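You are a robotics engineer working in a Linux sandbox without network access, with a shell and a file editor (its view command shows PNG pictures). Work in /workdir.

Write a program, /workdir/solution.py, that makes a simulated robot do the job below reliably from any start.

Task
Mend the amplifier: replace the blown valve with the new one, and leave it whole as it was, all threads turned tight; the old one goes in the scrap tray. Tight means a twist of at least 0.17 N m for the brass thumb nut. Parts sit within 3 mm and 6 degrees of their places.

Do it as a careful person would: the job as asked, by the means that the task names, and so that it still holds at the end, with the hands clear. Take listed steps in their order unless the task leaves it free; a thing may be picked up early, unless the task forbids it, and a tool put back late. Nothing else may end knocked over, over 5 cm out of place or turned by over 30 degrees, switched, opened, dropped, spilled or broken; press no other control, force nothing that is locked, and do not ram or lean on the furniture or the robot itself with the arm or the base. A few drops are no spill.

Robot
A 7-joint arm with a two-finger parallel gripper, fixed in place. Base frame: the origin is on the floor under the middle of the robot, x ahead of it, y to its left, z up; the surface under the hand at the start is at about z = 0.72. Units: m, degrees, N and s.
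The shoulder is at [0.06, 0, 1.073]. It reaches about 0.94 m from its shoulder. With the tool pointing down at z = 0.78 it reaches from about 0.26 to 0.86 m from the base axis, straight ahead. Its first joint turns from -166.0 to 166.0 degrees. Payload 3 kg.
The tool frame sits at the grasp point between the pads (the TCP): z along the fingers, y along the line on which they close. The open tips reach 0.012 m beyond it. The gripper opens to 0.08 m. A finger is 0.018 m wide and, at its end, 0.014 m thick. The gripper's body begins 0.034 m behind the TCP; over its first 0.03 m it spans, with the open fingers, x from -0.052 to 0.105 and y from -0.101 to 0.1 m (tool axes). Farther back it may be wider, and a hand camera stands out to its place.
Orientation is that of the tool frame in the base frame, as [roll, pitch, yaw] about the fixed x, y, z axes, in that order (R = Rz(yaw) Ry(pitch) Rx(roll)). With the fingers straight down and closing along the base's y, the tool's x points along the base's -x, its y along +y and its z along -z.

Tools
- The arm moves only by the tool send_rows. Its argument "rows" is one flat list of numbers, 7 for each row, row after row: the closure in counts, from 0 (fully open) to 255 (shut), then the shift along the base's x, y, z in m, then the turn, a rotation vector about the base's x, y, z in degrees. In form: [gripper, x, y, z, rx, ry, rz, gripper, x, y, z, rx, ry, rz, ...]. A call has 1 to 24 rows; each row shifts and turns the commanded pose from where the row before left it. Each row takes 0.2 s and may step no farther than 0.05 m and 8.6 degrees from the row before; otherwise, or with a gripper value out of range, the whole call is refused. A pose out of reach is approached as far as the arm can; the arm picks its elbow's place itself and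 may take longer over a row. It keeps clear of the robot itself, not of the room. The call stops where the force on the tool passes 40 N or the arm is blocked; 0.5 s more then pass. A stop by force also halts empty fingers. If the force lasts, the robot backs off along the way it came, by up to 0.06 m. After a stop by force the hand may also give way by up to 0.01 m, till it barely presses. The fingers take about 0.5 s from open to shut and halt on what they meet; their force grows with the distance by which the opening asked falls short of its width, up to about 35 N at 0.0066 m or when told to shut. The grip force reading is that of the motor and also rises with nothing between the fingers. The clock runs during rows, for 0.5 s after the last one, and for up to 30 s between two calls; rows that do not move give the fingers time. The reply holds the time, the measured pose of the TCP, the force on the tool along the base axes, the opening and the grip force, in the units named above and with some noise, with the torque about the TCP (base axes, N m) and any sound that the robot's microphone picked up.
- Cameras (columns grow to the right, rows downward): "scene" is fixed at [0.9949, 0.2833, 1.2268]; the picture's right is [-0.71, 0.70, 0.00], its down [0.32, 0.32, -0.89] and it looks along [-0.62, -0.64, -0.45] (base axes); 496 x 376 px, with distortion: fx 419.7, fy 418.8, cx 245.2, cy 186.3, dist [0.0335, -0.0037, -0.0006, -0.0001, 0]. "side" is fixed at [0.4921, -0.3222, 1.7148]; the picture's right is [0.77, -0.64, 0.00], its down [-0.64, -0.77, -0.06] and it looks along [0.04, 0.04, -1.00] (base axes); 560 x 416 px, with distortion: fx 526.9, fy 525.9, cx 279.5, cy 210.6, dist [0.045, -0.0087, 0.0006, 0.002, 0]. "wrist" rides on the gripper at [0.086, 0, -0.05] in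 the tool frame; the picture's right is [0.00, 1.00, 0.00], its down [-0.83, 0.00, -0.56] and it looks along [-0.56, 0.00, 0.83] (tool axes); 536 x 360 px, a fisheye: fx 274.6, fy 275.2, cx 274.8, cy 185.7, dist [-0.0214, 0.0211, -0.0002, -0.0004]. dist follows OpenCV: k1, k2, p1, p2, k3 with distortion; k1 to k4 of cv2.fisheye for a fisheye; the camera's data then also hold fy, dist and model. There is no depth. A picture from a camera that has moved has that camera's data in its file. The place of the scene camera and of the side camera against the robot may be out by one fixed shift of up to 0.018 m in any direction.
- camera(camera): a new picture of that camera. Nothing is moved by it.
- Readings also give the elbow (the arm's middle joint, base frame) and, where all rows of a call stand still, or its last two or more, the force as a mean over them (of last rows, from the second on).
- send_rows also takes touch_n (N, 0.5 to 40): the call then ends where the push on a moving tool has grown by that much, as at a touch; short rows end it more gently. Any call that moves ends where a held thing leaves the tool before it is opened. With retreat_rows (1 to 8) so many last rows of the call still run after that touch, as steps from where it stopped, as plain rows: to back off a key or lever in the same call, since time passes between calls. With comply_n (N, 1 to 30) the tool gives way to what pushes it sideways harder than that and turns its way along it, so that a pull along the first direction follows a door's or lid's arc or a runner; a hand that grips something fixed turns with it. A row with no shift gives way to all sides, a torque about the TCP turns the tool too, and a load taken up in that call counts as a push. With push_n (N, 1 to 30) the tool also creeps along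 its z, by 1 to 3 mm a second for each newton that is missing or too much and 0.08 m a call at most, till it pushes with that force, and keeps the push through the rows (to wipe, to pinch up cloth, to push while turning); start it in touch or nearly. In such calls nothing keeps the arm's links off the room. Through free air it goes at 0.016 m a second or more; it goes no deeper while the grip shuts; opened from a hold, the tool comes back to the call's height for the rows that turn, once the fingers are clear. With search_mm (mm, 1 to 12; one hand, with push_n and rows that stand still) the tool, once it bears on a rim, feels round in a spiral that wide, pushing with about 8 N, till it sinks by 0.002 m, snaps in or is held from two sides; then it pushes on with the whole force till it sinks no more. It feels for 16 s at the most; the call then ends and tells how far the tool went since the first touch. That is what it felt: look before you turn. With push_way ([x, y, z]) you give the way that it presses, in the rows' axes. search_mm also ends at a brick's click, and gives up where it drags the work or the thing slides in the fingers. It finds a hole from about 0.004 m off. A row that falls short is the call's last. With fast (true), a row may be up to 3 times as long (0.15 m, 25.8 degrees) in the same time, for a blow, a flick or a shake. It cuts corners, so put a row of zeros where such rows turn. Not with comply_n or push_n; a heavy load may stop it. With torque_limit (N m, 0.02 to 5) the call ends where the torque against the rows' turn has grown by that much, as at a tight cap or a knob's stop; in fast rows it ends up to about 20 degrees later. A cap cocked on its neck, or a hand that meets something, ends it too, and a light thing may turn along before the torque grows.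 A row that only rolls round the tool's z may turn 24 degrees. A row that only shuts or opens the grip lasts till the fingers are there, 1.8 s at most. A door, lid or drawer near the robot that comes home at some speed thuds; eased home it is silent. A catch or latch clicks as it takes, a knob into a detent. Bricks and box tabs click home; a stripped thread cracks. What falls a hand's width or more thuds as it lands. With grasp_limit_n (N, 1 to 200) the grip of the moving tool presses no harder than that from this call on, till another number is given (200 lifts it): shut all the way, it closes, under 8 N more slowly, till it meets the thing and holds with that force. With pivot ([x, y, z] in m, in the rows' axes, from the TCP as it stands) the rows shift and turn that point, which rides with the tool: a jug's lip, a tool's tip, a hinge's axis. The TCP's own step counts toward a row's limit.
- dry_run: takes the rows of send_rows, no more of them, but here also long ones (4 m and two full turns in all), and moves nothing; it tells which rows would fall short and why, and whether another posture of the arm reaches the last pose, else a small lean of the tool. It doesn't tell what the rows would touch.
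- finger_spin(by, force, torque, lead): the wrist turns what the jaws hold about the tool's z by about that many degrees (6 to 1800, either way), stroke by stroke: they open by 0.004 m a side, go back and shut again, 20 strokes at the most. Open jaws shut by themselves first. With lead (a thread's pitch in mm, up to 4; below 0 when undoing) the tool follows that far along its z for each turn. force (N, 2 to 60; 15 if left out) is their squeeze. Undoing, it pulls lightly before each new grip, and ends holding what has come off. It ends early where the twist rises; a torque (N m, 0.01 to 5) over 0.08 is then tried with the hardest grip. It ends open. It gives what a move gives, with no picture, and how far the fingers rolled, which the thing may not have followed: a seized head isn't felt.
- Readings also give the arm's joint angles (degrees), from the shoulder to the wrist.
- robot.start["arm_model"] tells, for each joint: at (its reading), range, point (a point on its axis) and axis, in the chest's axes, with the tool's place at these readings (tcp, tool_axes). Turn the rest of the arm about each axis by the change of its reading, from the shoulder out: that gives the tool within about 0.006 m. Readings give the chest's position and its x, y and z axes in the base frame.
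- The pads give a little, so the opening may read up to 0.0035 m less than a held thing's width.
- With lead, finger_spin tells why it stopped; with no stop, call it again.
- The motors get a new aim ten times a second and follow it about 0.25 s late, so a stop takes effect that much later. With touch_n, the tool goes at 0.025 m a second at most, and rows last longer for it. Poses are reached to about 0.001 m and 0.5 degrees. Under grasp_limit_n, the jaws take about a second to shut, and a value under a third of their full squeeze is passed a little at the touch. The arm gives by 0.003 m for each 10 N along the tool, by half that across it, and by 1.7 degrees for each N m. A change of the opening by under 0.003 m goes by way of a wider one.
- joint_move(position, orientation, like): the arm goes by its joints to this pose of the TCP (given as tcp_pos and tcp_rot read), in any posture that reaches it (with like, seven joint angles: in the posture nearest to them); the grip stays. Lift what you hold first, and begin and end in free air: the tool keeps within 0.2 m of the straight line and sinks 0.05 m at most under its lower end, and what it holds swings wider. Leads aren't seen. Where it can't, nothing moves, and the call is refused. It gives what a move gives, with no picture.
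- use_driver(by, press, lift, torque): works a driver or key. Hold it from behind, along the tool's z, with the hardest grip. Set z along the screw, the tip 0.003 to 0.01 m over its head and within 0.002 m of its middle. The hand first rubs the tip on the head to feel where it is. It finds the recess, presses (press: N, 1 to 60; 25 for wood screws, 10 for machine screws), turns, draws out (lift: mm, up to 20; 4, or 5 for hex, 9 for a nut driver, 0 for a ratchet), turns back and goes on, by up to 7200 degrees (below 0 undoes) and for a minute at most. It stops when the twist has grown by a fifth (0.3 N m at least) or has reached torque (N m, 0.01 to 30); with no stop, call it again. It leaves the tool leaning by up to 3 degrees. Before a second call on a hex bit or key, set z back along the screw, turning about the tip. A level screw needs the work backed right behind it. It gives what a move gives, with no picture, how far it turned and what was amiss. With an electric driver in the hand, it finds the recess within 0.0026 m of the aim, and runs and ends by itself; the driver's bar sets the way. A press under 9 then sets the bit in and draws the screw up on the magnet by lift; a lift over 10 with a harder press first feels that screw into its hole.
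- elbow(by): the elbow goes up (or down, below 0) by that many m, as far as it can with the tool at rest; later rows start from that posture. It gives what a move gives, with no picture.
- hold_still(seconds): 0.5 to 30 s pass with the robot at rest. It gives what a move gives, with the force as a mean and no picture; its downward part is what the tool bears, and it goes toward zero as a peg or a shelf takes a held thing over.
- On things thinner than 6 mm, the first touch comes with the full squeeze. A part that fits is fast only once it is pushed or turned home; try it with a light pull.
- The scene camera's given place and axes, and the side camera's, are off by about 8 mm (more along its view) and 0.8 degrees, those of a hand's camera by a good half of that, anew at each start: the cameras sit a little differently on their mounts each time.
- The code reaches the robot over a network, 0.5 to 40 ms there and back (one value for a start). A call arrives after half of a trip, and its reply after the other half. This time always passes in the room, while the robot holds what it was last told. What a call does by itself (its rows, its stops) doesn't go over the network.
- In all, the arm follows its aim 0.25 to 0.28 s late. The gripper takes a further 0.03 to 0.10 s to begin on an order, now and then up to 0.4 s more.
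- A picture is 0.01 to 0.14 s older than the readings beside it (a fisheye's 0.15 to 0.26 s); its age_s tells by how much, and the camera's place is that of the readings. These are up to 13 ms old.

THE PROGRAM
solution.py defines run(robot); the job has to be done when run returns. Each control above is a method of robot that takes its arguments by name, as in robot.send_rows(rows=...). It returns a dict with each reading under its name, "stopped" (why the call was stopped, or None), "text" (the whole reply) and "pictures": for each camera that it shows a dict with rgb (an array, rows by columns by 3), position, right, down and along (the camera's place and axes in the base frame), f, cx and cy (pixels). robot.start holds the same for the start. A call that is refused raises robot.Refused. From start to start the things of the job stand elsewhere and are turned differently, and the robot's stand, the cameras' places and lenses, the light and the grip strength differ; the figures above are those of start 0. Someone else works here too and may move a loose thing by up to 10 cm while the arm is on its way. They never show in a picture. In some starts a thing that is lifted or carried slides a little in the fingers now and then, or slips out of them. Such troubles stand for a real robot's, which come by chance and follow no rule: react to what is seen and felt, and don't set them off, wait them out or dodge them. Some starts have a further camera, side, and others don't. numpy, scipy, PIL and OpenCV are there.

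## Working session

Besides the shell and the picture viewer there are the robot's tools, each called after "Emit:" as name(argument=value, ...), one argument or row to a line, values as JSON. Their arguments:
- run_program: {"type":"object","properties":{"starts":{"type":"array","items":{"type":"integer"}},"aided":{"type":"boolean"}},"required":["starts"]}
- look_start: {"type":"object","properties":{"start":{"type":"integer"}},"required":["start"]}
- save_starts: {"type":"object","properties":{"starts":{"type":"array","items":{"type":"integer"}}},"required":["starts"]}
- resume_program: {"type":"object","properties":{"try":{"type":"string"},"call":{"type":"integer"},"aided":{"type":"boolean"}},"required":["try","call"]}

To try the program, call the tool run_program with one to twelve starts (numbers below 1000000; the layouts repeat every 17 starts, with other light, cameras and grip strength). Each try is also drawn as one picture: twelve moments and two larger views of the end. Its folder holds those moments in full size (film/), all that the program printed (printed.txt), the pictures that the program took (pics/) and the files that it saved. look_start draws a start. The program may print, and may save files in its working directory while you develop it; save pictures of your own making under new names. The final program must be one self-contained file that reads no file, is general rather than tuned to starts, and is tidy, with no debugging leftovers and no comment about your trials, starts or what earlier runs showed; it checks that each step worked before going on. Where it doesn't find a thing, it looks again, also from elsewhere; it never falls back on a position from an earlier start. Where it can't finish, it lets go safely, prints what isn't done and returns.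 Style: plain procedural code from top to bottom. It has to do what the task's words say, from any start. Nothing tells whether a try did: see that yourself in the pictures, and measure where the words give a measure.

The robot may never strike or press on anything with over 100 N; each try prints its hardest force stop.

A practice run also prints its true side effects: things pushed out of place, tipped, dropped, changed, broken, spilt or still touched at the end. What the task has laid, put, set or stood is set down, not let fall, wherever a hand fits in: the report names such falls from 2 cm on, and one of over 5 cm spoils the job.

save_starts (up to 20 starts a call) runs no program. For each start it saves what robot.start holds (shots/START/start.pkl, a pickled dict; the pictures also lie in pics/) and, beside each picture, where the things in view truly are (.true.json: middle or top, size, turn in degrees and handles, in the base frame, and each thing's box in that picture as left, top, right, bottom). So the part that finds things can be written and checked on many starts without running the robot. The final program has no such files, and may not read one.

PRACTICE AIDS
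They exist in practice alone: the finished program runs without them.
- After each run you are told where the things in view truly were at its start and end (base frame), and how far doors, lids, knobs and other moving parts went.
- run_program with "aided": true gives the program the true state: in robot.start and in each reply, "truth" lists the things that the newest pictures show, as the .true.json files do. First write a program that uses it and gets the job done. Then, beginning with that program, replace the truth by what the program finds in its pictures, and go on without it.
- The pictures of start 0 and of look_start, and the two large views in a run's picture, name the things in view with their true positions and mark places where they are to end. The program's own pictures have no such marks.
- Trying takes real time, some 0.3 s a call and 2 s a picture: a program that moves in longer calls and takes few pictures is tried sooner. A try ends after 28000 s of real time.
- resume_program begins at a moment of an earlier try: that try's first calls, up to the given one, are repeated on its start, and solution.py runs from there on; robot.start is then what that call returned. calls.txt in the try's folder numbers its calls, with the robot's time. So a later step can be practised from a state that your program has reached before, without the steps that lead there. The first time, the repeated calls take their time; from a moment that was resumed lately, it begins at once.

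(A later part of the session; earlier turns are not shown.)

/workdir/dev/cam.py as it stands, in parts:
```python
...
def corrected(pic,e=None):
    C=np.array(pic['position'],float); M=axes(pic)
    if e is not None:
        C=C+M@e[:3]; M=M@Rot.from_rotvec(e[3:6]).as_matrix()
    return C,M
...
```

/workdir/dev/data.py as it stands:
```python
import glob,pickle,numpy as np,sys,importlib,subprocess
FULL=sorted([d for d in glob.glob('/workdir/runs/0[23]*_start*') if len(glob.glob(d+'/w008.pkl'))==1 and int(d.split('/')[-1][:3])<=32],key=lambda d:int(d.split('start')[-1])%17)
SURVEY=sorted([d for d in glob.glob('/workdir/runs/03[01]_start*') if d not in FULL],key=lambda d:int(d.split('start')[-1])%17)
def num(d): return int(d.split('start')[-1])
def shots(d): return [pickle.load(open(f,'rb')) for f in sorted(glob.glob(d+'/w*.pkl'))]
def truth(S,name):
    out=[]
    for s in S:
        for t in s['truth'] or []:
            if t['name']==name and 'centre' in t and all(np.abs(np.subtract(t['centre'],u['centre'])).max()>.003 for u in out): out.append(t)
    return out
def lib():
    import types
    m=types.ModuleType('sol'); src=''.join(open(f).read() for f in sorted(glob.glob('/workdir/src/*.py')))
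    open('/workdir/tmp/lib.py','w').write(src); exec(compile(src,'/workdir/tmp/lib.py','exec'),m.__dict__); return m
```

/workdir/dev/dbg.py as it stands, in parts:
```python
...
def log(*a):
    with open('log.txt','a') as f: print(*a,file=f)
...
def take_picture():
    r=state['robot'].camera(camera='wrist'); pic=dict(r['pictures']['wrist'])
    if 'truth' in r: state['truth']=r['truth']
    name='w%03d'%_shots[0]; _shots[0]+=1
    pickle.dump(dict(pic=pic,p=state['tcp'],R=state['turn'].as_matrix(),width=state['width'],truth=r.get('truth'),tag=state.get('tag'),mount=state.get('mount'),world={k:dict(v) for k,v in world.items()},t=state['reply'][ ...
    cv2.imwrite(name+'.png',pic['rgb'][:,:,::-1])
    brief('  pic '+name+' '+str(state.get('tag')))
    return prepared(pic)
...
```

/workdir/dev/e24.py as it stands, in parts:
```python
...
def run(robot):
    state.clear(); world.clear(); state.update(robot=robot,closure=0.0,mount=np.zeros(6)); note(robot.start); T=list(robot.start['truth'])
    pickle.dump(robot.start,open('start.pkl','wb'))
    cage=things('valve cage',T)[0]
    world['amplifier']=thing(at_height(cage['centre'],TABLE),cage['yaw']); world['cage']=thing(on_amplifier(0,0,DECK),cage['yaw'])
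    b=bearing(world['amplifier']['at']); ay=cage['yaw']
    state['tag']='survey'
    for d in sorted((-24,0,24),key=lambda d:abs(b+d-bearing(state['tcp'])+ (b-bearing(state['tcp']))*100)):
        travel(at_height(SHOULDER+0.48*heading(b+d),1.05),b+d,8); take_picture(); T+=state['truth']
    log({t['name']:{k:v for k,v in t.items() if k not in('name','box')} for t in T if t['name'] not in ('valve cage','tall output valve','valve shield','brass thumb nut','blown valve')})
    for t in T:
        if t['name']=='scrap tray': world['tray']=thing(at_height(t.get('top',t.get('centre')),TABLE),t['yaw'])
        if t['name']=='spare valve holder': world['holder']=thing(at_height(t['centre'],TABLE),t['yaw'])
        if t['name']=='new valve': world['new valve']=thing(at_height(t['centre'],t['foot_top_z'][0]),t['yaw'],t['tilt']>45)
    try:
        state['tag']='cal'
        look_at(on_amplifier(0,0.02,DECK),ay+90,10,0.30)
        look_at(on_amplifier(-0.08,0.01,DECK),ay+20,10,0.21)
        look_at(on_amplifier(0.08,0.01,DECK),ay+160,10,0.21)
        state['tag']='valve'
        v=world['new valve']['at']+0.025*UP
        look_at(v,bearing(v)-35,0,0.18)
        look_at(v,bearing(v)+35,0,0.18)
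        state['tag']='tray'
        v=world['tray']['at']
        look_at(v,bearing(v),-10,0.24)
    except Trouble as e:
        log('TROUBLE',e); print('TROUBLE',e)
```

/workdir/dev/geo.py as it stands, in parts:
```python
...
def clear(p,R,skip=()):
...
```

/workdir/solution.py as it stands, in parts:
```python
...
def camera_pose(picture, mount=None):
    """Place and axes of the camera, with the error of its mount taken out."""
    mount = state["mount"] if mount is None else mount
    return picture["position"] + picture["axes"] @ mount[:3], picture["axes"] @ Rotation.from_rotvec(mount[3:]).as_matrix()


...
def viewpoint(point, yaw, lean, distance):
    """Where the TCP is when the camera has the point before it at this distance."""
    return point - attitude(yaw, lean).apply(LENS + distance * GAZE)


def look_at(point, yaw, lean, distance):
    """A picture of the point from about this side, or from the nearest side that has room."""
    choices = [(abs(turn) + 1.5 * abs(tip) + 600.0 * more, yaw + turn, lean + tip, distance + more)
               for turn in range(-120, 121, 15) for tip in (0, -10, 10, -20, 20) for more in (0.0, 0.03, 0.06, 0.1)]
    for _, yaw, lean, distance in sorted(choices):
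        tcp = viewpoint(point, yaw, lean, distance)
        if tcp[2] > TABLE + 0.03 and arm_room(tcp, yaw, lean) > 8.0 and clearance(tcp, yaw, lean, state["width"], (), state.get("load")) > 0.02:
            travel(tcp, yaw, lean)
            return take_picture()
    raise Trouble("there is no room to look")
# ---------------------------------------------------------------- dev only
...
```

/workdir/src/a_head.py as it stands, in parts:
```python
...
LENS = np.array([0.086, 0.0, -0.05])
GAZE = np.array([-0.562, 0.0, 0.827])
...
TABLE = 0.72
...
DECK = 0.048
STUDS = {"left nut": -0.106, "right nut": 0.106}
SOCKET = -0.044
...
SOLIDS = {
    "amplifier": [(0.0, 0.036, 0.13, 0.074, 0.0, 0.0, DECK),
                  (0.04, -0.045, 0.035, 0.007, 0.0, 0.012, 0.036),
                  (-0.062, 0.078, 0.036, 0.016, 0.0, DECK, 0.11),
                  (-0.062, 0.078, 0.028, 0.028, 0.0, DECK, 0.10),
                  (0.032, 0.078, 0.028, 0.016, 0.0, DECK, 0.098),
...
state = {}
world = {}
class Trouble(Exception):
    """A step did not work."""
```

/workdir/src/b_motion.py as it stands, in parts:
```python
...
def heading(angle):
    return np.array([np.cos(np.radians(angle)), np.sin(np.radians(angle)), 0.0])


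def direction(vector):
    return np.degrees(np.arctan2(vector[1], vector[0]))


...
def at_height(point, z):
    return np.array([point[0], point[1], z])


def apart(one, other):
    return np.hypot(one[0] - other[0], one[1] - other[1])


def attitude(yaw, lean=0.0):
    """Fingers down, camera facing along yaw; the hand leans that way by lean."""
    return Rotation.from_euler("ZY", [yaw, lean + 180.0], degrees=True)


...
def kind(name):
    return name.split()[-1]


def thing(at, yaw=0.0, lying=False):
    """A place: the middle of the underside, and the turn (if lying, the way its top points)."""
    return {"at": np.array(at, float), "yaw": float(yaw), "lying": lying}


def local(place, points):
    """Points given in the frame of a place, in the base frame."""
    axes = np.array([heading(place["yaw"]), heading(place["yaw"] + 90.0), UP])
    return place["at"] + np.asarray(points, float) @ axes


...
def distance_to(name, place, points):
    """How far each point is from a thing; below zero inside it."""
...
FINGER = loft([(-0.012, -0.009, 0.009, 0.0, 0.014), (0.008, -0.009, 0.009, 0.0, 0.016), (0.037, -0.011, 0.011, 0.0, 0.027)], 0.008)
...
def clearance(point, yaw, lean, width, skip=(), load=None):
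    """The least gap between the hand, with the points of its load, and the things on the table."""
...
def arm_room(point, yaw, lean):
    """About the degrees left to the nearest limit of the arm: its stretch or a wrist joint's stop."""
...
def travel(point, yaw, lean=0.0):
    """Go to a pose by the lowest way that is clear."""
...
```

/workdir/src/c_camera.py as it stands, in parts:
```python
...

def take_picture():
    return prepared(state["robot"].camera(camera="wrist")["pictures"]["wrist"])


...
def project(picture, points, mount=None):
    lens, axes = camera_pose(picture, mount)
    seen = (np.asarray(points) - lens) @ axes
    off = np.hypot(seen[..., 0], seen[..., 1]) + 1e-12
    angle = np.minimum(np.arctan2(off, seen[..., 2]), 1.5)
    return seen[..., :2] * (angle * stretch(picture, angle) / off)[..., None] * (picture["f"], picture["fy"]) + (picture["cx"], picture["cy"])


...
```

View /workdir/tmp/m.png

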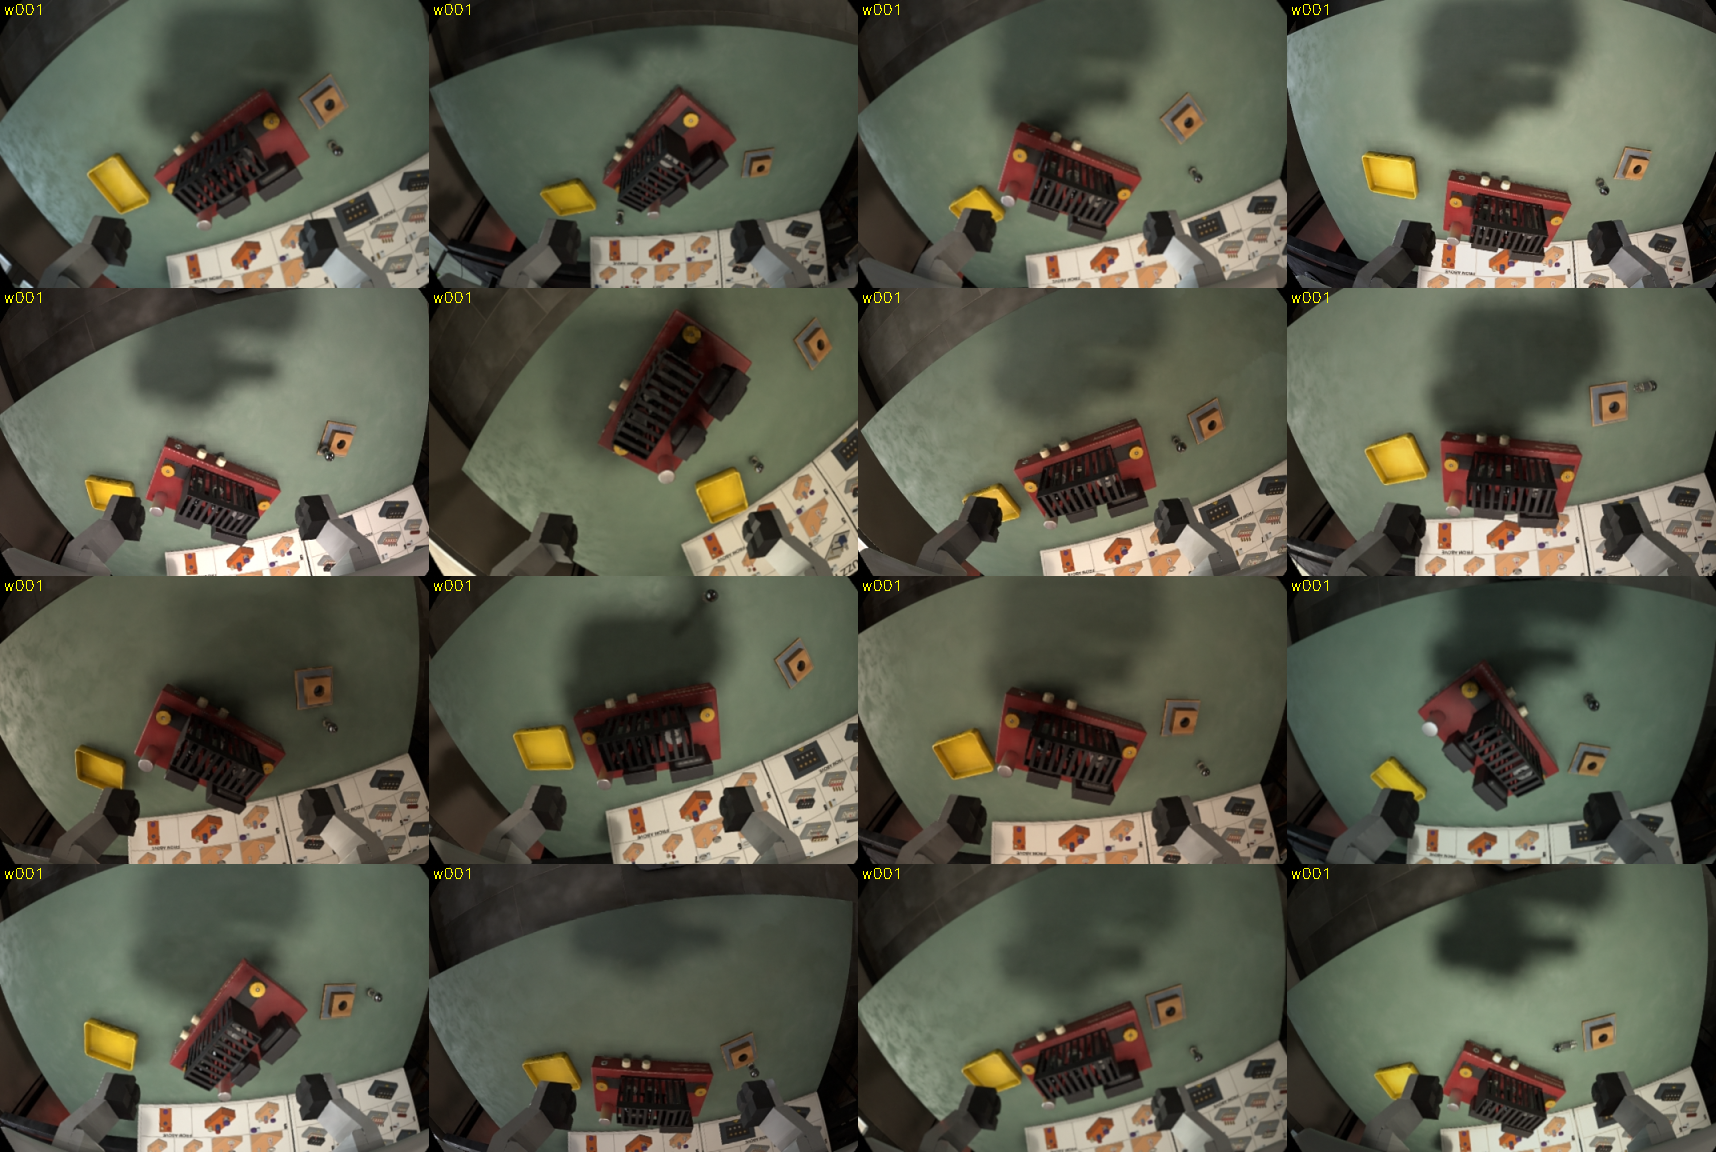

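```bash
cd /workdir; python - <<'E'
import sys; sys.path.insert(0,'dev')
from data import *
import cv2, cam
ims=[]
for d in FULL:
    S=shots(d); v=truth(S,'new valve')[0]
    for k in (6,7):
        u,w=cam.project(S[k]['pic'],v['centre']).astype(int)
        im=cv2.copyMakeBorder(S[k]['pic']['rgb'],60,60,60,60,0)[w:w+120,u:u+120]
        im=cv2.resize(cam.gam(im,0.7),None,fx=2,fy=2,interpolation=cv2.INTER_CUBIC)[:,:,::-1].copy()
        cv2.putText(im,'%d/%d'%(num(d),k),(3,14),0,0.5,(0,255,255),1); ims.append(im)
ims+=[ims[0]*0]
cv2.imwrite('tmp/m.png',np.vstack([np.hstack(ims[i:i+7]) for i in range(0,35,7)]))
E
```

```text
(no output)
```

View /workdir/tmp/m.png

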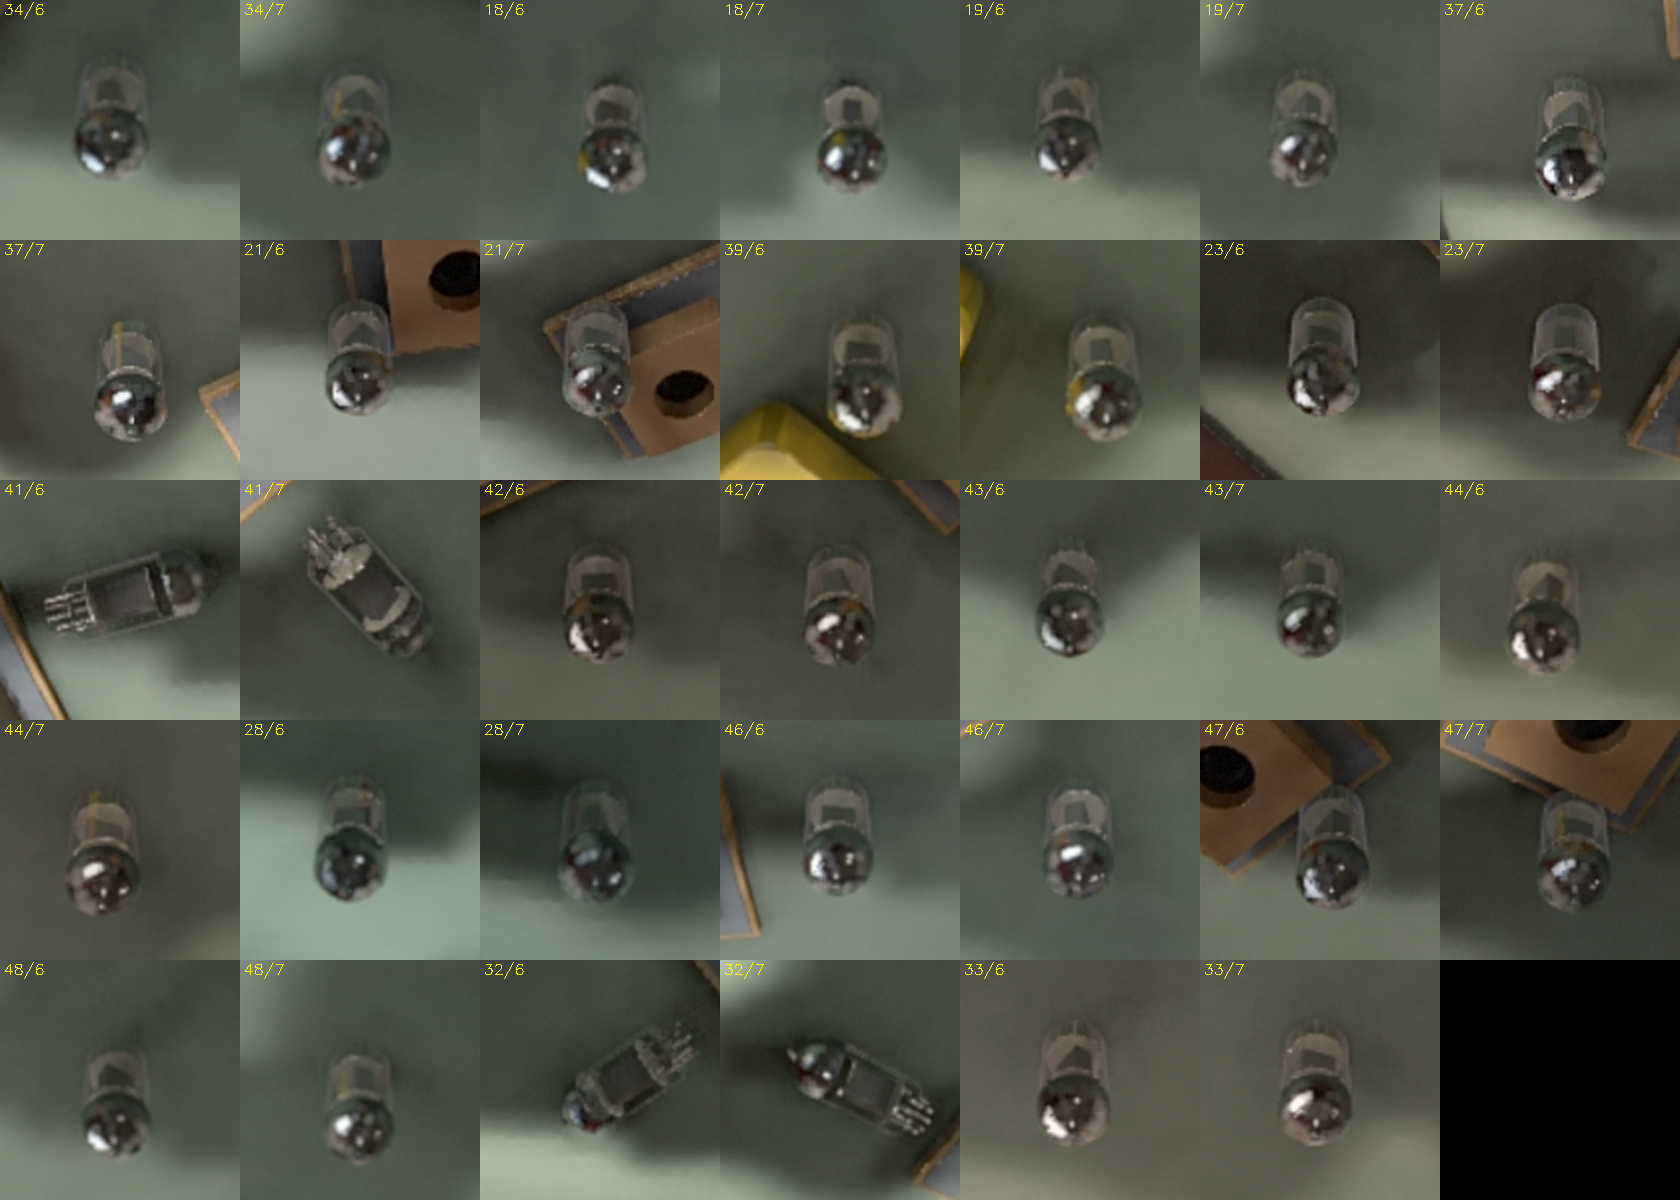

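```bash
cd /workdir; cat > tmp/t1.py <<'E'
import sys; sys.path.insert(0,'dev')
from data import *
import cv2, cam
L=lib()
def sample(pic,P):
    uv=cam.project(pic,P); im=cv2.GaussianBlur(pic['rgb'].astype(np.float32),(0,0),1.0)
    u,v=np.round(uv).astype(int)
    if not(5<u<530 and 5<v<240): return None
    c=im[v,u]+4; return [np.log(c[0]/c[1]),np.log(c[2]/c[1]),c[1]]
out={}
for d in FULL:
    S=shots(d); c=truth(S,'valve cage')[0]; A=L.thing(L.at_height(c['centre'],.72),c['yaw'])
    tray=truth(S,'scrap tray')[0]; h=truth(S,'spare valve holder')[0]; H=L.thing(L.at_height(h['centre'],.72),h['yaw'])
    pts={'deck':[L.local(A,(-.115,.05,.048)),L.local(A,(.11,.035,.048))],'table':[L.local(A,(x,-.1,0)) for x in(-.1,0,.1)],'tray':[np.array(tray['centre'])],'wood':[L.local(H,(.015,.015,.026))],'nut':[L.local(A,(s*.106,0,.064)) for s in (-1,1)],'cageend':[L.local(A,(s*.066,0,.1)) for s in (-1,1)]}
    for k,s in enumerate(S):
        for n,P in pts.items():
            for p in P:
                r=sample(s['pic'],p)
                if r: out.setdefault(n,[]).append(r)
for n,v in out.items():
    v=np.array(v); print(n,len(v)); print(np.percentile(v,[3,10,25,50,75,90,97],axis=0).T.round(2))
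E
python tmp/t1.py
```

```text
deck 167
[[ 7.0000e-02  2.7000e-01  7.0000e-01  8.8000e-01  9.8000e-01  1.0800e+00
   1.1800e+00]
 [-3.4000e-01 -1.8000e-01 -1.3000e-01 -9.0000e-02 -5.0000e-02 -2.0000e-02
   1.0000e-02]
 [ 1.2740e+01  1.7730e+01  2.6670e+01  4.3290e+01  5.7680e+01  7.1470e+01
   1.0029e+02]]
table 310
[[-1.8000e-01 -1.3000e-01 -1.1000e-01 -7.0000e-02 -5.0000e-02 -2.0000e-02
  -0.0000e+00]
 [-2.5000e-01 -2.4000e-01 -2.2000e-01 -1.9000e-01 -1.7000e-01 -1.5000e-01
  -1.4000e-01]
 [ 4.2560e+01  5.9640e+01  7.6760e+01  1.1252e+02  1.3648e+02  1.6339e+02
   1.7950e+02]]
tray 60
[[ 1.1000e-01  1.2000e-01  1.7000e-01  2.2000e-01  2.5000e-01  2.8000e-01
   3.2000e-01]
 [-1.7100e+00 -1.5900e+00 -1.4700e+00 -1.3300e+00 -1.0500e+00 -9.6000e-01
  -8.7000e-01]
 [ 1.2815e+02  1.4771e+02  1.6004e+02  1.7133e+02  1.9306e+02  2.0849e+02
   2.2089e+02]]
wood 89
[[  0.19   0.27   0.32   0.34   0.4    0.45   0.47]
 [ -0.58  -0.56  -0.52  -0.47  -0.43  -0.37  -0.32]
 [ 34.02  46.1   63.06  91.97 112.89 133.5  146.06]]
nut 167
[[ 4.0000e-02  1.5000e-01  2.3000e-01  3.0000e-01  3.4000e-01  3.7000e-01
   4.1000e-01]
 [-1.3200e+00 -1.2200e+00 -1.0100e+00 -8.8000e-01 -6.1000e-01 -2.5000e-01
  -5.0000e-02]
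 [ 2.9430e+01  3.8640e+01  4.7310e+01  8.6490e+01  1.2796e+02  1.6122e+02
   1.8459e+02]]
cageend 145
[[-5.000e-02  1.000e-02  6.000e-02  1.300e-01  2.000e-01  3.300e-01
   6.900e-01]
 [-2.400e-01 -2.000e-01 -1.600e-01 -1.000e-01 -5.000e-02 -1.000e-02
   3.000e-02]
 [ 8.900e+00  1.184e+01  1.684e+01  2.593e+01  3.687e+01  4.691e+01
   5.411e+01]]
```

```bash
cd /workdir; python - <<'E'
s=open('/workdir/src/c_camera.py').read()
s=s.replace('''def take_picture():''','''def ramp(value, low, high):
    return np.clip((value - low) / (high - low), 0.0, 1.0)


def blur(image, sigma):
    return cv2.GaussianBlur(image, (0, 0), sigma)


def prepared(taken):
    """The camera's data with layers that tell, from 0 to 1, what each pixel looks like."""
    picture = dict(taken)
    left, _, right = np.linalg.svd(np.array([taken["right"], taken["down"], taken["along"]]).T)
    picture["axes"] = left @ right
    colour = taken["rgb"].astype(np.float32)
    logs = np.log(blur(colour, 1.0) + 4.0)
    warm, cool = logs[..., 0] - logs[..., 1], logs[..., 2] - logs[..., 1]
    if "tint" not in state:
        green = (warm + cool < -0.1) & (warm < 0.1) & (cool > -0.45) & (logs[..., 1] > 4.0)
        state["tint"] = np.median(warm[green]), np.median(cool[green])
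    warm, cool = warm - state["tint"][0], cool - state["tint"][1]
    grey = colour.mean(axis=2)
    fine = np.abs(blur(grey, 0.9) - blur(grey, 1.8)) / (blur(grey, 4.0) + 20.0)
    detail = blur(fine, 1.5)
    noise = np.percentile(detail, 30)
    picture["red"] = ramp(warm + cool, 0.45, 0.75)
    picture["yellow"] = ramp(-cool - 0.5 * warm, 0.3, 0.55)
    picture["wood"] = ramp(0.25 - np.hypot(warm - 0.42, cool + 0.28), 0.0, 0.1)
    picture["busy"] = ramp(detail - 1.5 * noise, 0.002, 0.014)
    picture["table"] = ramp(0.17 - np.hypot(np.maximum(warm, 0.6 * -warm), 0.7 * cool), 0.0, 0.06) * (1.0 - picture["busy"])
    picture["logs"] = np.log(blur(colour, 0.7) + 12.0)
    picture["colour"] = blur(colour, 0.7)
    return picture


def take_picture():''')
open('/workdir/src/c_camera.py','w').write(s)
E
cat > tmp/t2.py <<'E'
import sys; sys.path.insert(0,'dev')
from data import *
import cv2, cam
L=lib(); rows=[]
for n,k in [(int(a.split('/')[0]),int(a.split('/')[1])) for a in sys.argv[1:]]:
    d=[x for x in FULL if num(x)==n][0]; S=shots(d); L.state.clear(); L.prepared(S[1]['pic']); p=L.prepared(S[k]['pic'])
    a=np.dstack([p['wood'],p['yellow'],p['red']])*255; b=np.dstack([p['busy'],p['table'],p['busy']])*255
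    rows.append(np.hstack([p['rgb'][:,:,::-1],a,b]).astype(np.uint8))
cv2.imwrite('tmp/m.png',np.vstack(rows))
E
python tmp/t2.py 28/1 42/1 47/2 28/7
```

```text
(no output)
```

View /workdir/tmp/m.png

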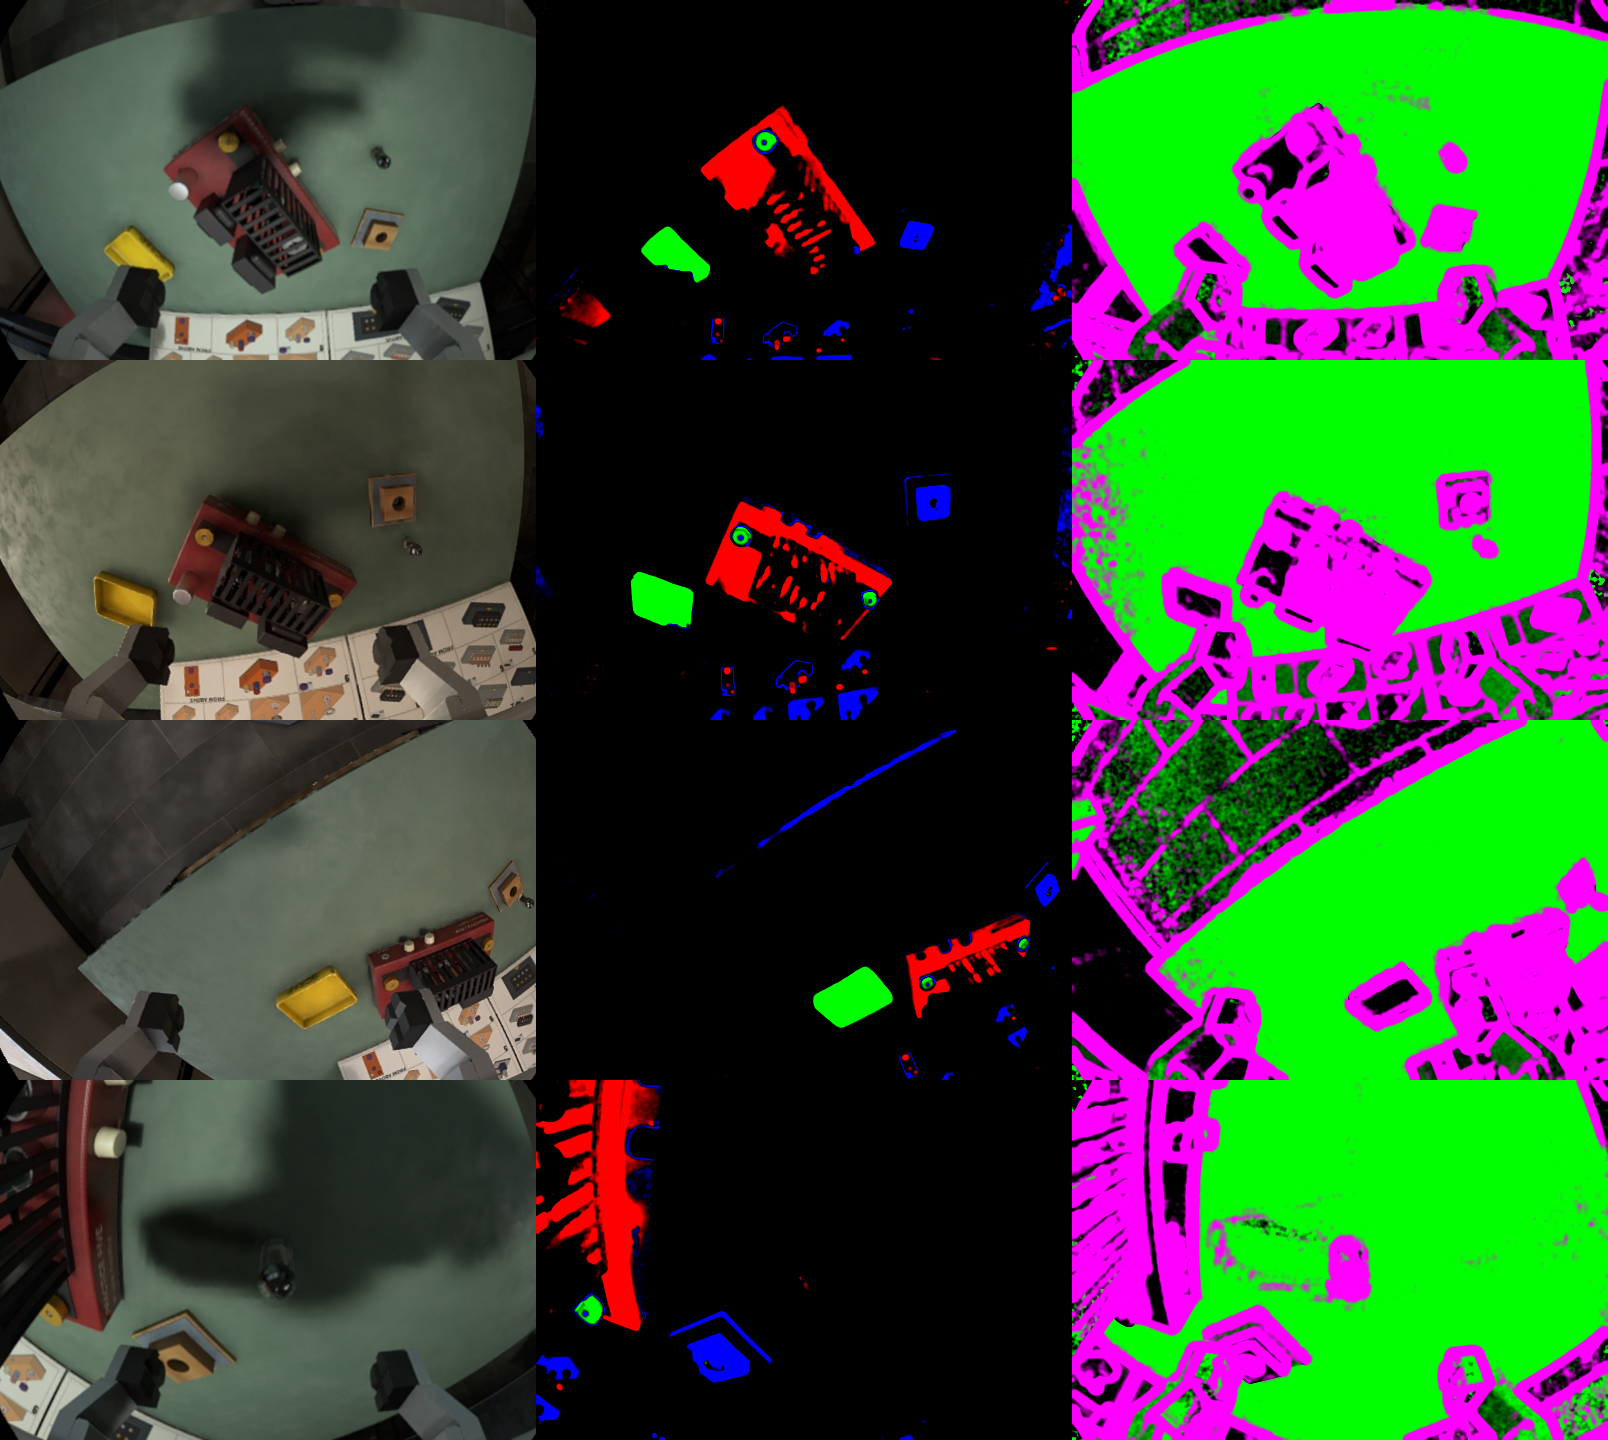

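```bash
cd /workdir; cat > src/c_camera.py <<'E'

# ---------------------------------------------------------------- the wrist camera

def ramp(value, low, high):
    return np.clip((value - low) / (high - low), 0.0, 1.0)


def blur(image, sigma):
    return cv2.GaussianBlur(image, (0, 0), sigma)


def camera_pose(picture, mount=None):
    """Place and axes of the camera, with the error of its mount taken out."""
    mount = state["mount"] if mount is None else mount
    return picture["position"] + picture["axes"] @ mount[:3], picture["axes"] @ Rotation.from_rotvec(mount[3:]).as_matrix()


def stretch(picture, angle):
    k, square = picture["dist"], angle * angle
    return 1.0 + square * (k[0] + square * (k[1] + square * (k[2] + square * k[3])))


def project(picture, points, mount=None):
    lens, axes = camera_pose(picture, mount)
    seen = (np.asarray(points) - lens) @ axes
    off = np.hypot(seen[..., 0], seen[..., 1]) + 1e-12
    angle = np.minimum(np.arctan2(off, seen[..., 2]), 1.5)
    flat_view = seen[..., :2] * (angle * stretch(picture, angle) / off)[..., None]
    return flat_view * (picture["f"], picture["fy"]) + (picture["cx"], picture["cy"])


def sample(image, pixels):
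    """The image's values at a table of pixels; zero outside it."""
    return cv2.remap(image, np.ascontiguousarray(pixels, np.float32), None, cv2.INTER_LINEAR)


def paint(mask, pixels, value, margin):
    hull = cv2.convexHull(np.round(pixels).astype(np.int32))
    cv2.fillConvexPoly(mask, hull, value)
    cv2.polylines(mask, [hull], True, value, 2 * margin + 1)


def colour_layers(colour):
    """Layers that tell, from 0 to 1, what each pixel looks like; colours count from the table's green."""
    logs = np.log(blur(colour, 1.0) + 4.0)
    warm, cool = logs[..., 0] - logs[..., 1], logs[..., 2] - logs[..., 1]
    if "tint" not in state:
        green = (warm + cool < -0.1) & (warm < 0.1) & (cool > -0.45) & (logs[..., 1] > 4.0)
        state["tint"] = float(np.median(warm[green])), float(np.median(cool[green]))
    warm, cool = warm - state["tint"][0], cool - state["tint"][1]
    grey = colour.mean(axis=2)
    detail = blur(np.abs(blur(grey, 0.9) - blur(grey, 1.8)) / (blur(grey, 4.0) + 20.0), 1.5)
    busy = ramp(detail - 1.5 * np.percentile(detail, 30), 0.002, 0.014)
    table = ramp(0.17 - np.hypot(np.maximum(warm, -0.6 * warm), 0.7 * cool), 0.0, 0.06) * (1.0 - busy)
    red, yellow = ramp(warm + cool, 0.45, 0.75), ramp(-cool - 0.5 * warm, 0.3, 0.55)
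    wood = ramp(0.25 - np.hypot(warm - 0.42, cool + 0.28), 0.0, 0.1)
    return {"red": red, "yellow": yellow, "wood": wood, "table": table,
            "grey": (1.0 - table) * (1.0 - np.maximum(np.maximum(red, yellow), wood))}


def edge_layers(colour):
    """Images in which outlines are steps, and the way in which edges run (as twice their angle)."""
    smooth = blur(colour, 0.7)
    red, green, blue = (smooth[..., i] * np.exp(-tint) for i, tint in enumerate((state["tint"][0], 0.0, state["tint"][1])))
    level = blur(smooth.mean(axis=2), 5.0) + 20.0
    steps = {"red": (red - green) / level, "yellow": (green - blue) / level, "any": np.log(smooth + 20.0)}
    down, across = np.gradient(blur(steps["any"], 0.6), axis=(0, 1))
    power = (across ** 2 + down ** 2).sum(axis=2)
    grain = np.dstack([(across ** 2 - down ** 2).sum(axis=2), 2.0 * (across * down).sum(axis=2)])
    return {"steps": steps, "grain": blur(grain / (power + 8.0 * np.percentile(power, 30) + 2e-4)[..., None], 0.8)}


def prepared(taken):
    picture = dict(taken)
    left, _, right = np.linalg.svd(np.array([taken["right"], taken["down"], taken["along"]]).T)
    colour = taken["rgb"].astype(np.float32)
    picture.update(colour_layers(colour), axes=left @ right)
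    picture.update(edge_layers(colour))
    rows, columns = np.indices(colour.shape[:2])
    mask = (np.hypot(columns - taken["cx"], rows - taken["cy"]) < 1.05 * taken["f"]).astype(np.float32)
    finger = np.vstack([FINGER, [(0.012, 0.035, -0.045), (0.012, -0.012, -0.045)]]) + (0.0, state["width"] / 2, 0.0)
    for part in [finger, finger * (1.0, -1.0, 1.0)] + ([state["load"]] if "load" in state else []):
        paint(mask, project(picture, state["turn"].apply(part) + state["tcp"]), 0.0, 8)
    picture["open"] = cv2.erode(mask, np.ones((5, 5)), borderValue=0.0)
    return picture


def take_picture():
    return prepared(state["robot"].camera(camera="wrist")["pictures"]["wrist"])


def viewpoint(point, yaw, lean, distance):
    """Where the TCP is when the camera has the point before it at this distance."""
    return point - attitude(yaw, lean).apply(LENS + distance * GAZE)


def look_at(point, yaw, lean, distance):
    """A picture of the point from about this side, or from the nearest side that has room."""
    choices = [(abs(turn) + 1.5 * abs(tip) + 600.0 * more, yaw + turn, lean + tip, distance + more)
               for turn in range(-120, 121, 15) for tip in (0, -10, 10, -20, 20) for more in (0.0, 0.03, 0.06, 0.1)]
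    for _, yaw, lean, distance in sorted(choices):
        tcp = viewpoint(point, yaw, lean, distance)
        if tcp[2] > TABLE + 0.03 and arm_room(tcp, yaw, lean) > 8.0 and clearance(tcp, yaw, lean, state["width"], (), state.get("load")) > 0.02:
            travel(tcp, yaw, lean)
            return take_picture()
    raise Trouble("there is no room to look")
E
cat > src/d_fit.py <<'E'


# ---------------------------------------------------------------- fitting shapes to pictures

def lathe(profile, x=0.0):
    """Corners of a round body given by (radius, height) pairs."""
    return np.array([radius * heading(angle) + (x, 0.0, z) for radius, z in profile for angle in range(0, 360, 12)])


def block(xs, ys, zs):
    return np.array([(x, y, z) for x in xs for y in ys for z in zs])


def patch(xs, ys, z, step=0.008):
    return block(np.arange(xs[0], xs[1] + 1e-6, step), np.arange(ys[0], ys[1] + 1e-6, step), [z])


def border(xs, ys, z, step=0.008):
    inner = patch(xs, ys, z, step)
    return inner[((inner == inner.min(axis=0)) | (inner == inner.max(axis=0)))[:, :2].any(axis=1)]


# Outlines are those of convex bodies, each with the image that shows it as a step.
BODIES = {
    "amplifier": [("red", block((-0.13, 0.13), (-0.038, 0.11), (0.002, DECK)))],
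    "cage": [("any", block((-0.066, 0.066), (-0.026, 0.026), (0.0, 0.088))), ("any", block((-0.12, 0.12), (-0.014, 0.014), (0.0, 0.002)))],
    "shield": [("any", lathe([(0.015, 0.0), (0.015, 0.062)]))],
    "valve": [("any", lathe([(0.009, 0.007), (0.011, 0.01), (0.011, 0.044), (0.0095, 0.049), (0.006, 0.0525), (0.001, 0.054)]))],
    "nut": [("yellow", lathe([(0.012, 0.0), (0.012, 0.014)]))],
    "tray": [("yellow", block((-0.064, 0.064), (-0.049, 0.049), (0.0, 0.028)))],
    "holder": [("any", block((-0.04, 0.04), (-0.04, 0.04), (0.0, 0.008))), ("any", block((-0.023, 0.023), (-0.023, 0.023), (0.008, 0.026)))],
}


def placed(name, place, points):
    """Points of a thing, given as it stands, in the base frame."""
    if place["lying"]:
        radius, height = SOLIDS[kind(name)][0][4], SOLIDS[kind(name)][0][6]
        points = np.stack([points[:, 2] - height / 2, points[:, 1], radius - points[:, 0]], axis=1)
    return local(place, points)


def hidden(lens, points, scene):
    """Which points lie behind the things of the scene."""
    way = (lens - points) / np.linalg.norm(lens - points, axis=1, keepdims=True)
    probes = points[:, None] + way[:, None] * np.arange(0.003, 0.12, 0.006)[:, None]
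    gaps = [distance_to(name, place, probes).min(axis=1) for name, place in scene.items() if apart(place["at"], points[0]) < 0.4]
    return np.min(gaps + [np.ones(len(points))], axis=0) < -0.0008


def outline(picture, name, place, body, scene):
    """Points of a body's outline that the picture shows (in the thing's frame), and the outward way at each."""
    lens = camera_pose(picture)[0]
    rays = placed(name, place, body) - lens
    ring = body[cv2.convexHull((rays[:, :2] / np.maximum(-rays[:, 2:], 0.005)).astype(np.float32), returnPoints=False)[:, 0]]
    ring = np.vstack([ring, ring[:1]])
    run = np.concatenate([[0.0], np.cumsum(np.linalg.norm(np.diff(ring, axis=0), axis=1))])
    marks = np.linspace(0.0, run[-1], int(np.clip(run[-1] / 0.004, 36, 120)), endpoint=False)
    points, ahead = (np.stack([np.interp(marks + more, run, ring[:, i]) for i in range(3)], axis=1) for more in (0.0, 0.0015))
    pixels = project(picture, placed(name, place, points))
    along = project(picture, placed(name, place, ahead)) - pixels
    normals = along[:, ::-1] * (1.0, -1.0) / (np.linalg.norm(along, axis=1, keepdims=True) + 1e-9)
    normals *= np.sign(np.sum(normals * (pixels - pixels.mean(axis=0))))
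    shown = (sample(picture["open"], pixels[None])[0] > 0.99) & ~hidden(lens, placed(name, place, points), scene)
    return points[shown], normals[shown]


def nearest_steps(picture, layer, pixels, normals, reach):
    """Where the picture has a step near each outline point, and how clear it is."""
    offsets = np.arange(-reach - 1.0, reach + 1.01, 0.5)
    profile = sample(picture["steps"][layer], pixels[:, None] + normals[:, None] * offsets[:, None])
    slope = profile[:, :-2] - profile[:, 2:]
    slope = np.linalg.norm(slope, axis=2) / 1.7 if layer == "any" else slope
    offsets = offsets[1:-1]
    best = np.clip(np.argmax(slope * np.exp(-0.5 * (offsets / reach) ** 2), axis=1), 1, len(offsets) - 2)
    before, peak, after = (slope[np.arange(len(best)), best + i] for i in (-1, 0, 1))
    between = np.clip(0.5 * (before - after) / np.minimum(before - 2 * peak + after, -1e-6), -1.5, 1.5)
    return pixels + normals * (offsets[best] + 0.5 * between)[:, None], ramp(peak, 0.008, 0.05)


def refine(pictures, name, place, reaches=(4.0, 2.5, 1.5), calibrate=False, free_height=False):
    """Move a place, and the camera's mount if asked, till the outlines lie on the pictures' steps."""
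    bodies = BODIES[kind(name)] + [("yellow", BODIES["nut"][0][1] + (x, 0.0, DECK + 0.002))
                                   for nut, x in STUDS.items() if name == "amplifier" and nut in state["screwed"]]
    for reach in reaches:
        scene = {**world, name: place, **riders(name, place)}
        marks = []
        for picture in pictures:
            for layer, body in bodies:
                points, normals = outline(picture, name, place, body, scene)
                if len(points):
                    pixels = project(picture, placed(name, place, points))
                    marks.append((picture, points, normals, *nearest_steps(picture, layer, pixels, normals, reach)))
        if not marks:
            return place, 0.0

        def moved(change):
            return thing(place["at"] + 0.001 * change[:3] * (1.0, 1.0, free_height), place["yaw"] + 0.5 * change[3], place["lying"])

        def mount(change):
            return state["mount"] + 0.001 * change[4:] * (1.0, 1.0, 1.0, 4.0, 4.0, 4.0) if calibrate else state["mount"]

        def misses(change):
            return np.concatenate([clear * np.sum((project(picture, placed(name, moved(change), points), mount(change)) - found) * normals, axis=1)
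                                   for picture, points, normals, found, clear in marks] + [0.1 * change])

        best = optimize.least_squares(misses, np.zeros(10 if calibrate else 4), loss="cauchy", f_scale=0.25 * reach, max_nfev=12, diff_step=1e-3)
        place, state["mount"] = moved(best.x), mount(best.x)
    clear = np.concatenate([mark[4] for mark in marks])
    return place, float(np.mean(clear * (np.abs(best.fun[:len(clear)]) < 0.9 * clear)))


def riders(name, place):
    """The parts that sit on the amplifier, at their seats."""
    seats = {"cage": (0.0, DECK), "shield": (SOCKET, DECK), **{nut: (x, DECK + 0.002) for nut, x in STUDS.items()}}
    return {part: thing(local(place, (x, 0.0, z)), place["yaw"]) for part, (x, z) in seats.items()
            if name == "amplifier" and part in state["screwed"]}
E
cat > tmp/t3.py <<'E'
import sys; sys.path.insert(0,'dev')
from data import *
import cv2, cam, time
from scipy.spatial.transform import Rotation as Rot
L=lib()
def setup(S):
    L.state.clear(); L.world.clear(); L.state.update(mount=np.zeros(6),screwed={'cage','shield','left nut','right nut'})
def prep(s):
    L.state.update(tcp=s['p'],turn=Rot.from_matrix(s['R']),width=s['width']); return L.prepared(s['pic'])
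def amp_truth(S):
    xs={'valve cage':[0],'valve shield':[-.044],'tall output valve':[.004,.044],'brass thumb nut':[-.106,.106]}
    c=truth(S,'valve cage')[0]; h=L.heading(c['yaw']); X=[];P=[]
    for n,x in xs.items():
        for t in truth(S,n):
            a=(np.array(t['centre'])-c['centre'])@h; X.append(min(x,key=lambda v:abs(v-a))); P.append(t['centre'][:2])
    a=truth(S,'practice amplifier')[0]
    k=np.polyfit(X,P,1); return L.thing([*k[1],.72],L.direction(k[0]))
if __name__=='__main__':
  for d in FULL:
    S=shots(d); setup(S); T=amp_truth(S); P=[prep(s) for s in S]; t0=time.time()
    place=L.thing(T['at']+(.003,-.003,0),T['yaw']+2)
    place,q=L.refine(P[1:2]+P[3:6],'amplifier',place,(12,8,5,3,2,1.5),True)
    e=(place['at']-T['at'])*1000
    print(num(d),'err x %.2f y %.2f yaw %.2f q %.2f'%(e@L.heading(T['yaw']),e@L.heading(T['yaw']+90),place['yaw']-T['yaw'],q),(L.state['mount'][:3]*1000).round(1),np.degrees(L.state['mount'][3:]).round(2),'%.1fs'%(time.time()-t0))
    pickle.dump((L.state['mount'],place),open('tmp/cal%d.pkl'%num(d),'wb'))
E
python tmp/t3.py
```

```text
34 err x 1.73 y 0.55 yaw 1.91 q 0.66 [-3.4  0.9  8.5] [-0.01  0.65 -1.99] 0.4s
18 err x 1.31 y -0.52 yaw 0.42 q 0.72 [-4.4 -6.3 -4.5] [-0.56 -0.15 -1.  ] 0.4s
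19 err x 0.90 y 0.26 yaw 0.85 q 0.67 [ 4.3 -0.8 -8.7] [-0.03  0.15 -1.05] 0.4s
37 err x -0.86 y -0.00 yaw 0.42 q 0.65 [-2.2 -4.3 -2.3] [ 0.08  0.12 -0.64] 0.4s
21 err x 0.13 y -0.04 yaw -0.08 q 0.68 [-2.6  2.3 -4.8] [0.31 0.85 0.17] 0.3s
39 err x -0.43 y -0.17 yaw -0.30 q 0.66 [-1.7 -2.8  7.5] [ 0.44 -0.95  0.46] 0.3s
23 err x -0.75 y -1.06 yaw 0.30 q 0.70 [ 0.6 -0.5 -3.5] [-0.24 -0.39 -0.72] 0.3s
41 err x -0.88 y 0.57 yaw -0.86 q 0.62 [-2.6  1.6 12.5] [-0.12 -0.13  0.79] 0.4s
42 err x -2.27 y -0.10 yaw -1.37 q 0.66 [2.5 0.3 1.8] [0.04 0.17 1.23] 0.3s
43 err x -0.20 y -0.85 yaw 0.06 q 0.68 [ 2.8 -0.7 -2.4] [-0.38  0.41 -0.13] 0.3s
44 err x -0.39 y -0.76 yaw -0.71 q 0.63 [ 6.4 -0.1  6.6] [0.62 0.28 0.77] 0.4s
28 err x 0.19 y -0.35 yaw -0.23 q 0.63 [2.3 1.1 4.4] [-0.03  0.13 -0.28] 0.3s
46 err x 0.97 y -1.22 yaw 0.58 q 0.70 [-0.9  0.  -0.4] [-0.57  0.49 -0.71] 0.3s
47 err x 0.24 y -0.26 yaw 0.21 q 0.61 [-3.4  0.2  4.5] [ 0.34 -0.17 -0.11] 0.3s
48 err x -0.49 y -0.79 yaw -0.08 q 0.63 [ 0.9 -4.4 -4.3] [ 0.62  0.2  -0.24] 0.3s
32 err x -0.19 y -0.31 yaw 0.27 q 0.57 [-6.7  0.5 -5.5] [ 0.29 -0.03  0.12] 0.4s
33 err x -0.07 y -0.93 yaw -0.85 q 0.76 [6.1 1.  3.8] [ 0.37 -0.95  0.84] 0.3s
```

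```bash
cd /workdir; cat > tmp/t4.py <<'E'
import sys; sys.path.insert(0,'tmp')
from t3 import *
def overlay(p,name,place,bodies,sc=2,reach=2.0):
    im=cv2.resize(cam.gam(p['rgb'],.7)[:,:,::-1],None,fx=sc,fy=sc,interpolation=cv2.INTER_CUBIC).copy()
    scene={**L.world,name:place,**L.riders(name,place)}
    for layer,b in bodies:
        pts,n=L.outline(p,name,place,b,scene)
        if not len(pts): continue
        px=L.project(p,L.placed(name,place,pts)); f,c=L.nearest_steps(p,layer,px,n,reach)
        for a,ff,cc in zip(px,f,c):
            A=((a+.5)*sc-.5); B=A+(ff-a)*sc*5
            cv2.line(im,tuple((A*16).astype(int)),tuple((B*16).astype(int)),(0,255,255) if cc>.5 else (255,0,0),1,cv2.LINE_AA,4)
            cv2.circle(im,tuple((A*16).astype(int)),12,(0,255,0),-1,cv2.LINE_AA,4)
    return im
if __name__=='__main__':
    d=[x for x in FULL if num(x)==int(sys.argv[1])][0]
    S=shots(d); setup(S); T=amp_truth(S); P=[prep(s) for s in S]
    place,q=L.refine(P,'amplifier',T,(12,8,5,3,2,1.5,1.5),True)
    e=(place['at']-T['at'])*1000; print(e,place['yaw']-T['yaw'],L.state['mount'])
    B=L.BODIES['amplifier']+[("yellow", L.BODIES["nut"][0][1] + (x, 0.0, .05)) for x in (-.106,.106)]
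    ims=[overlay(P[k],'amplifier',place,B)[60:640,150:950] for k in (1,3,4,5)]
    cv2.imwrite('tmp/m.png',np.vstack([np.hstack(ims[:2]),np.hstack(ims[2:])]))
E
python tmp/t4.py 34
```

```text
[0.6804433  0.03291722 0.        ] -0.2671921582129073 [ 0.0031177   0.00105432  0.01132316  0.00344611 -0.00371179  0.00551595]
```

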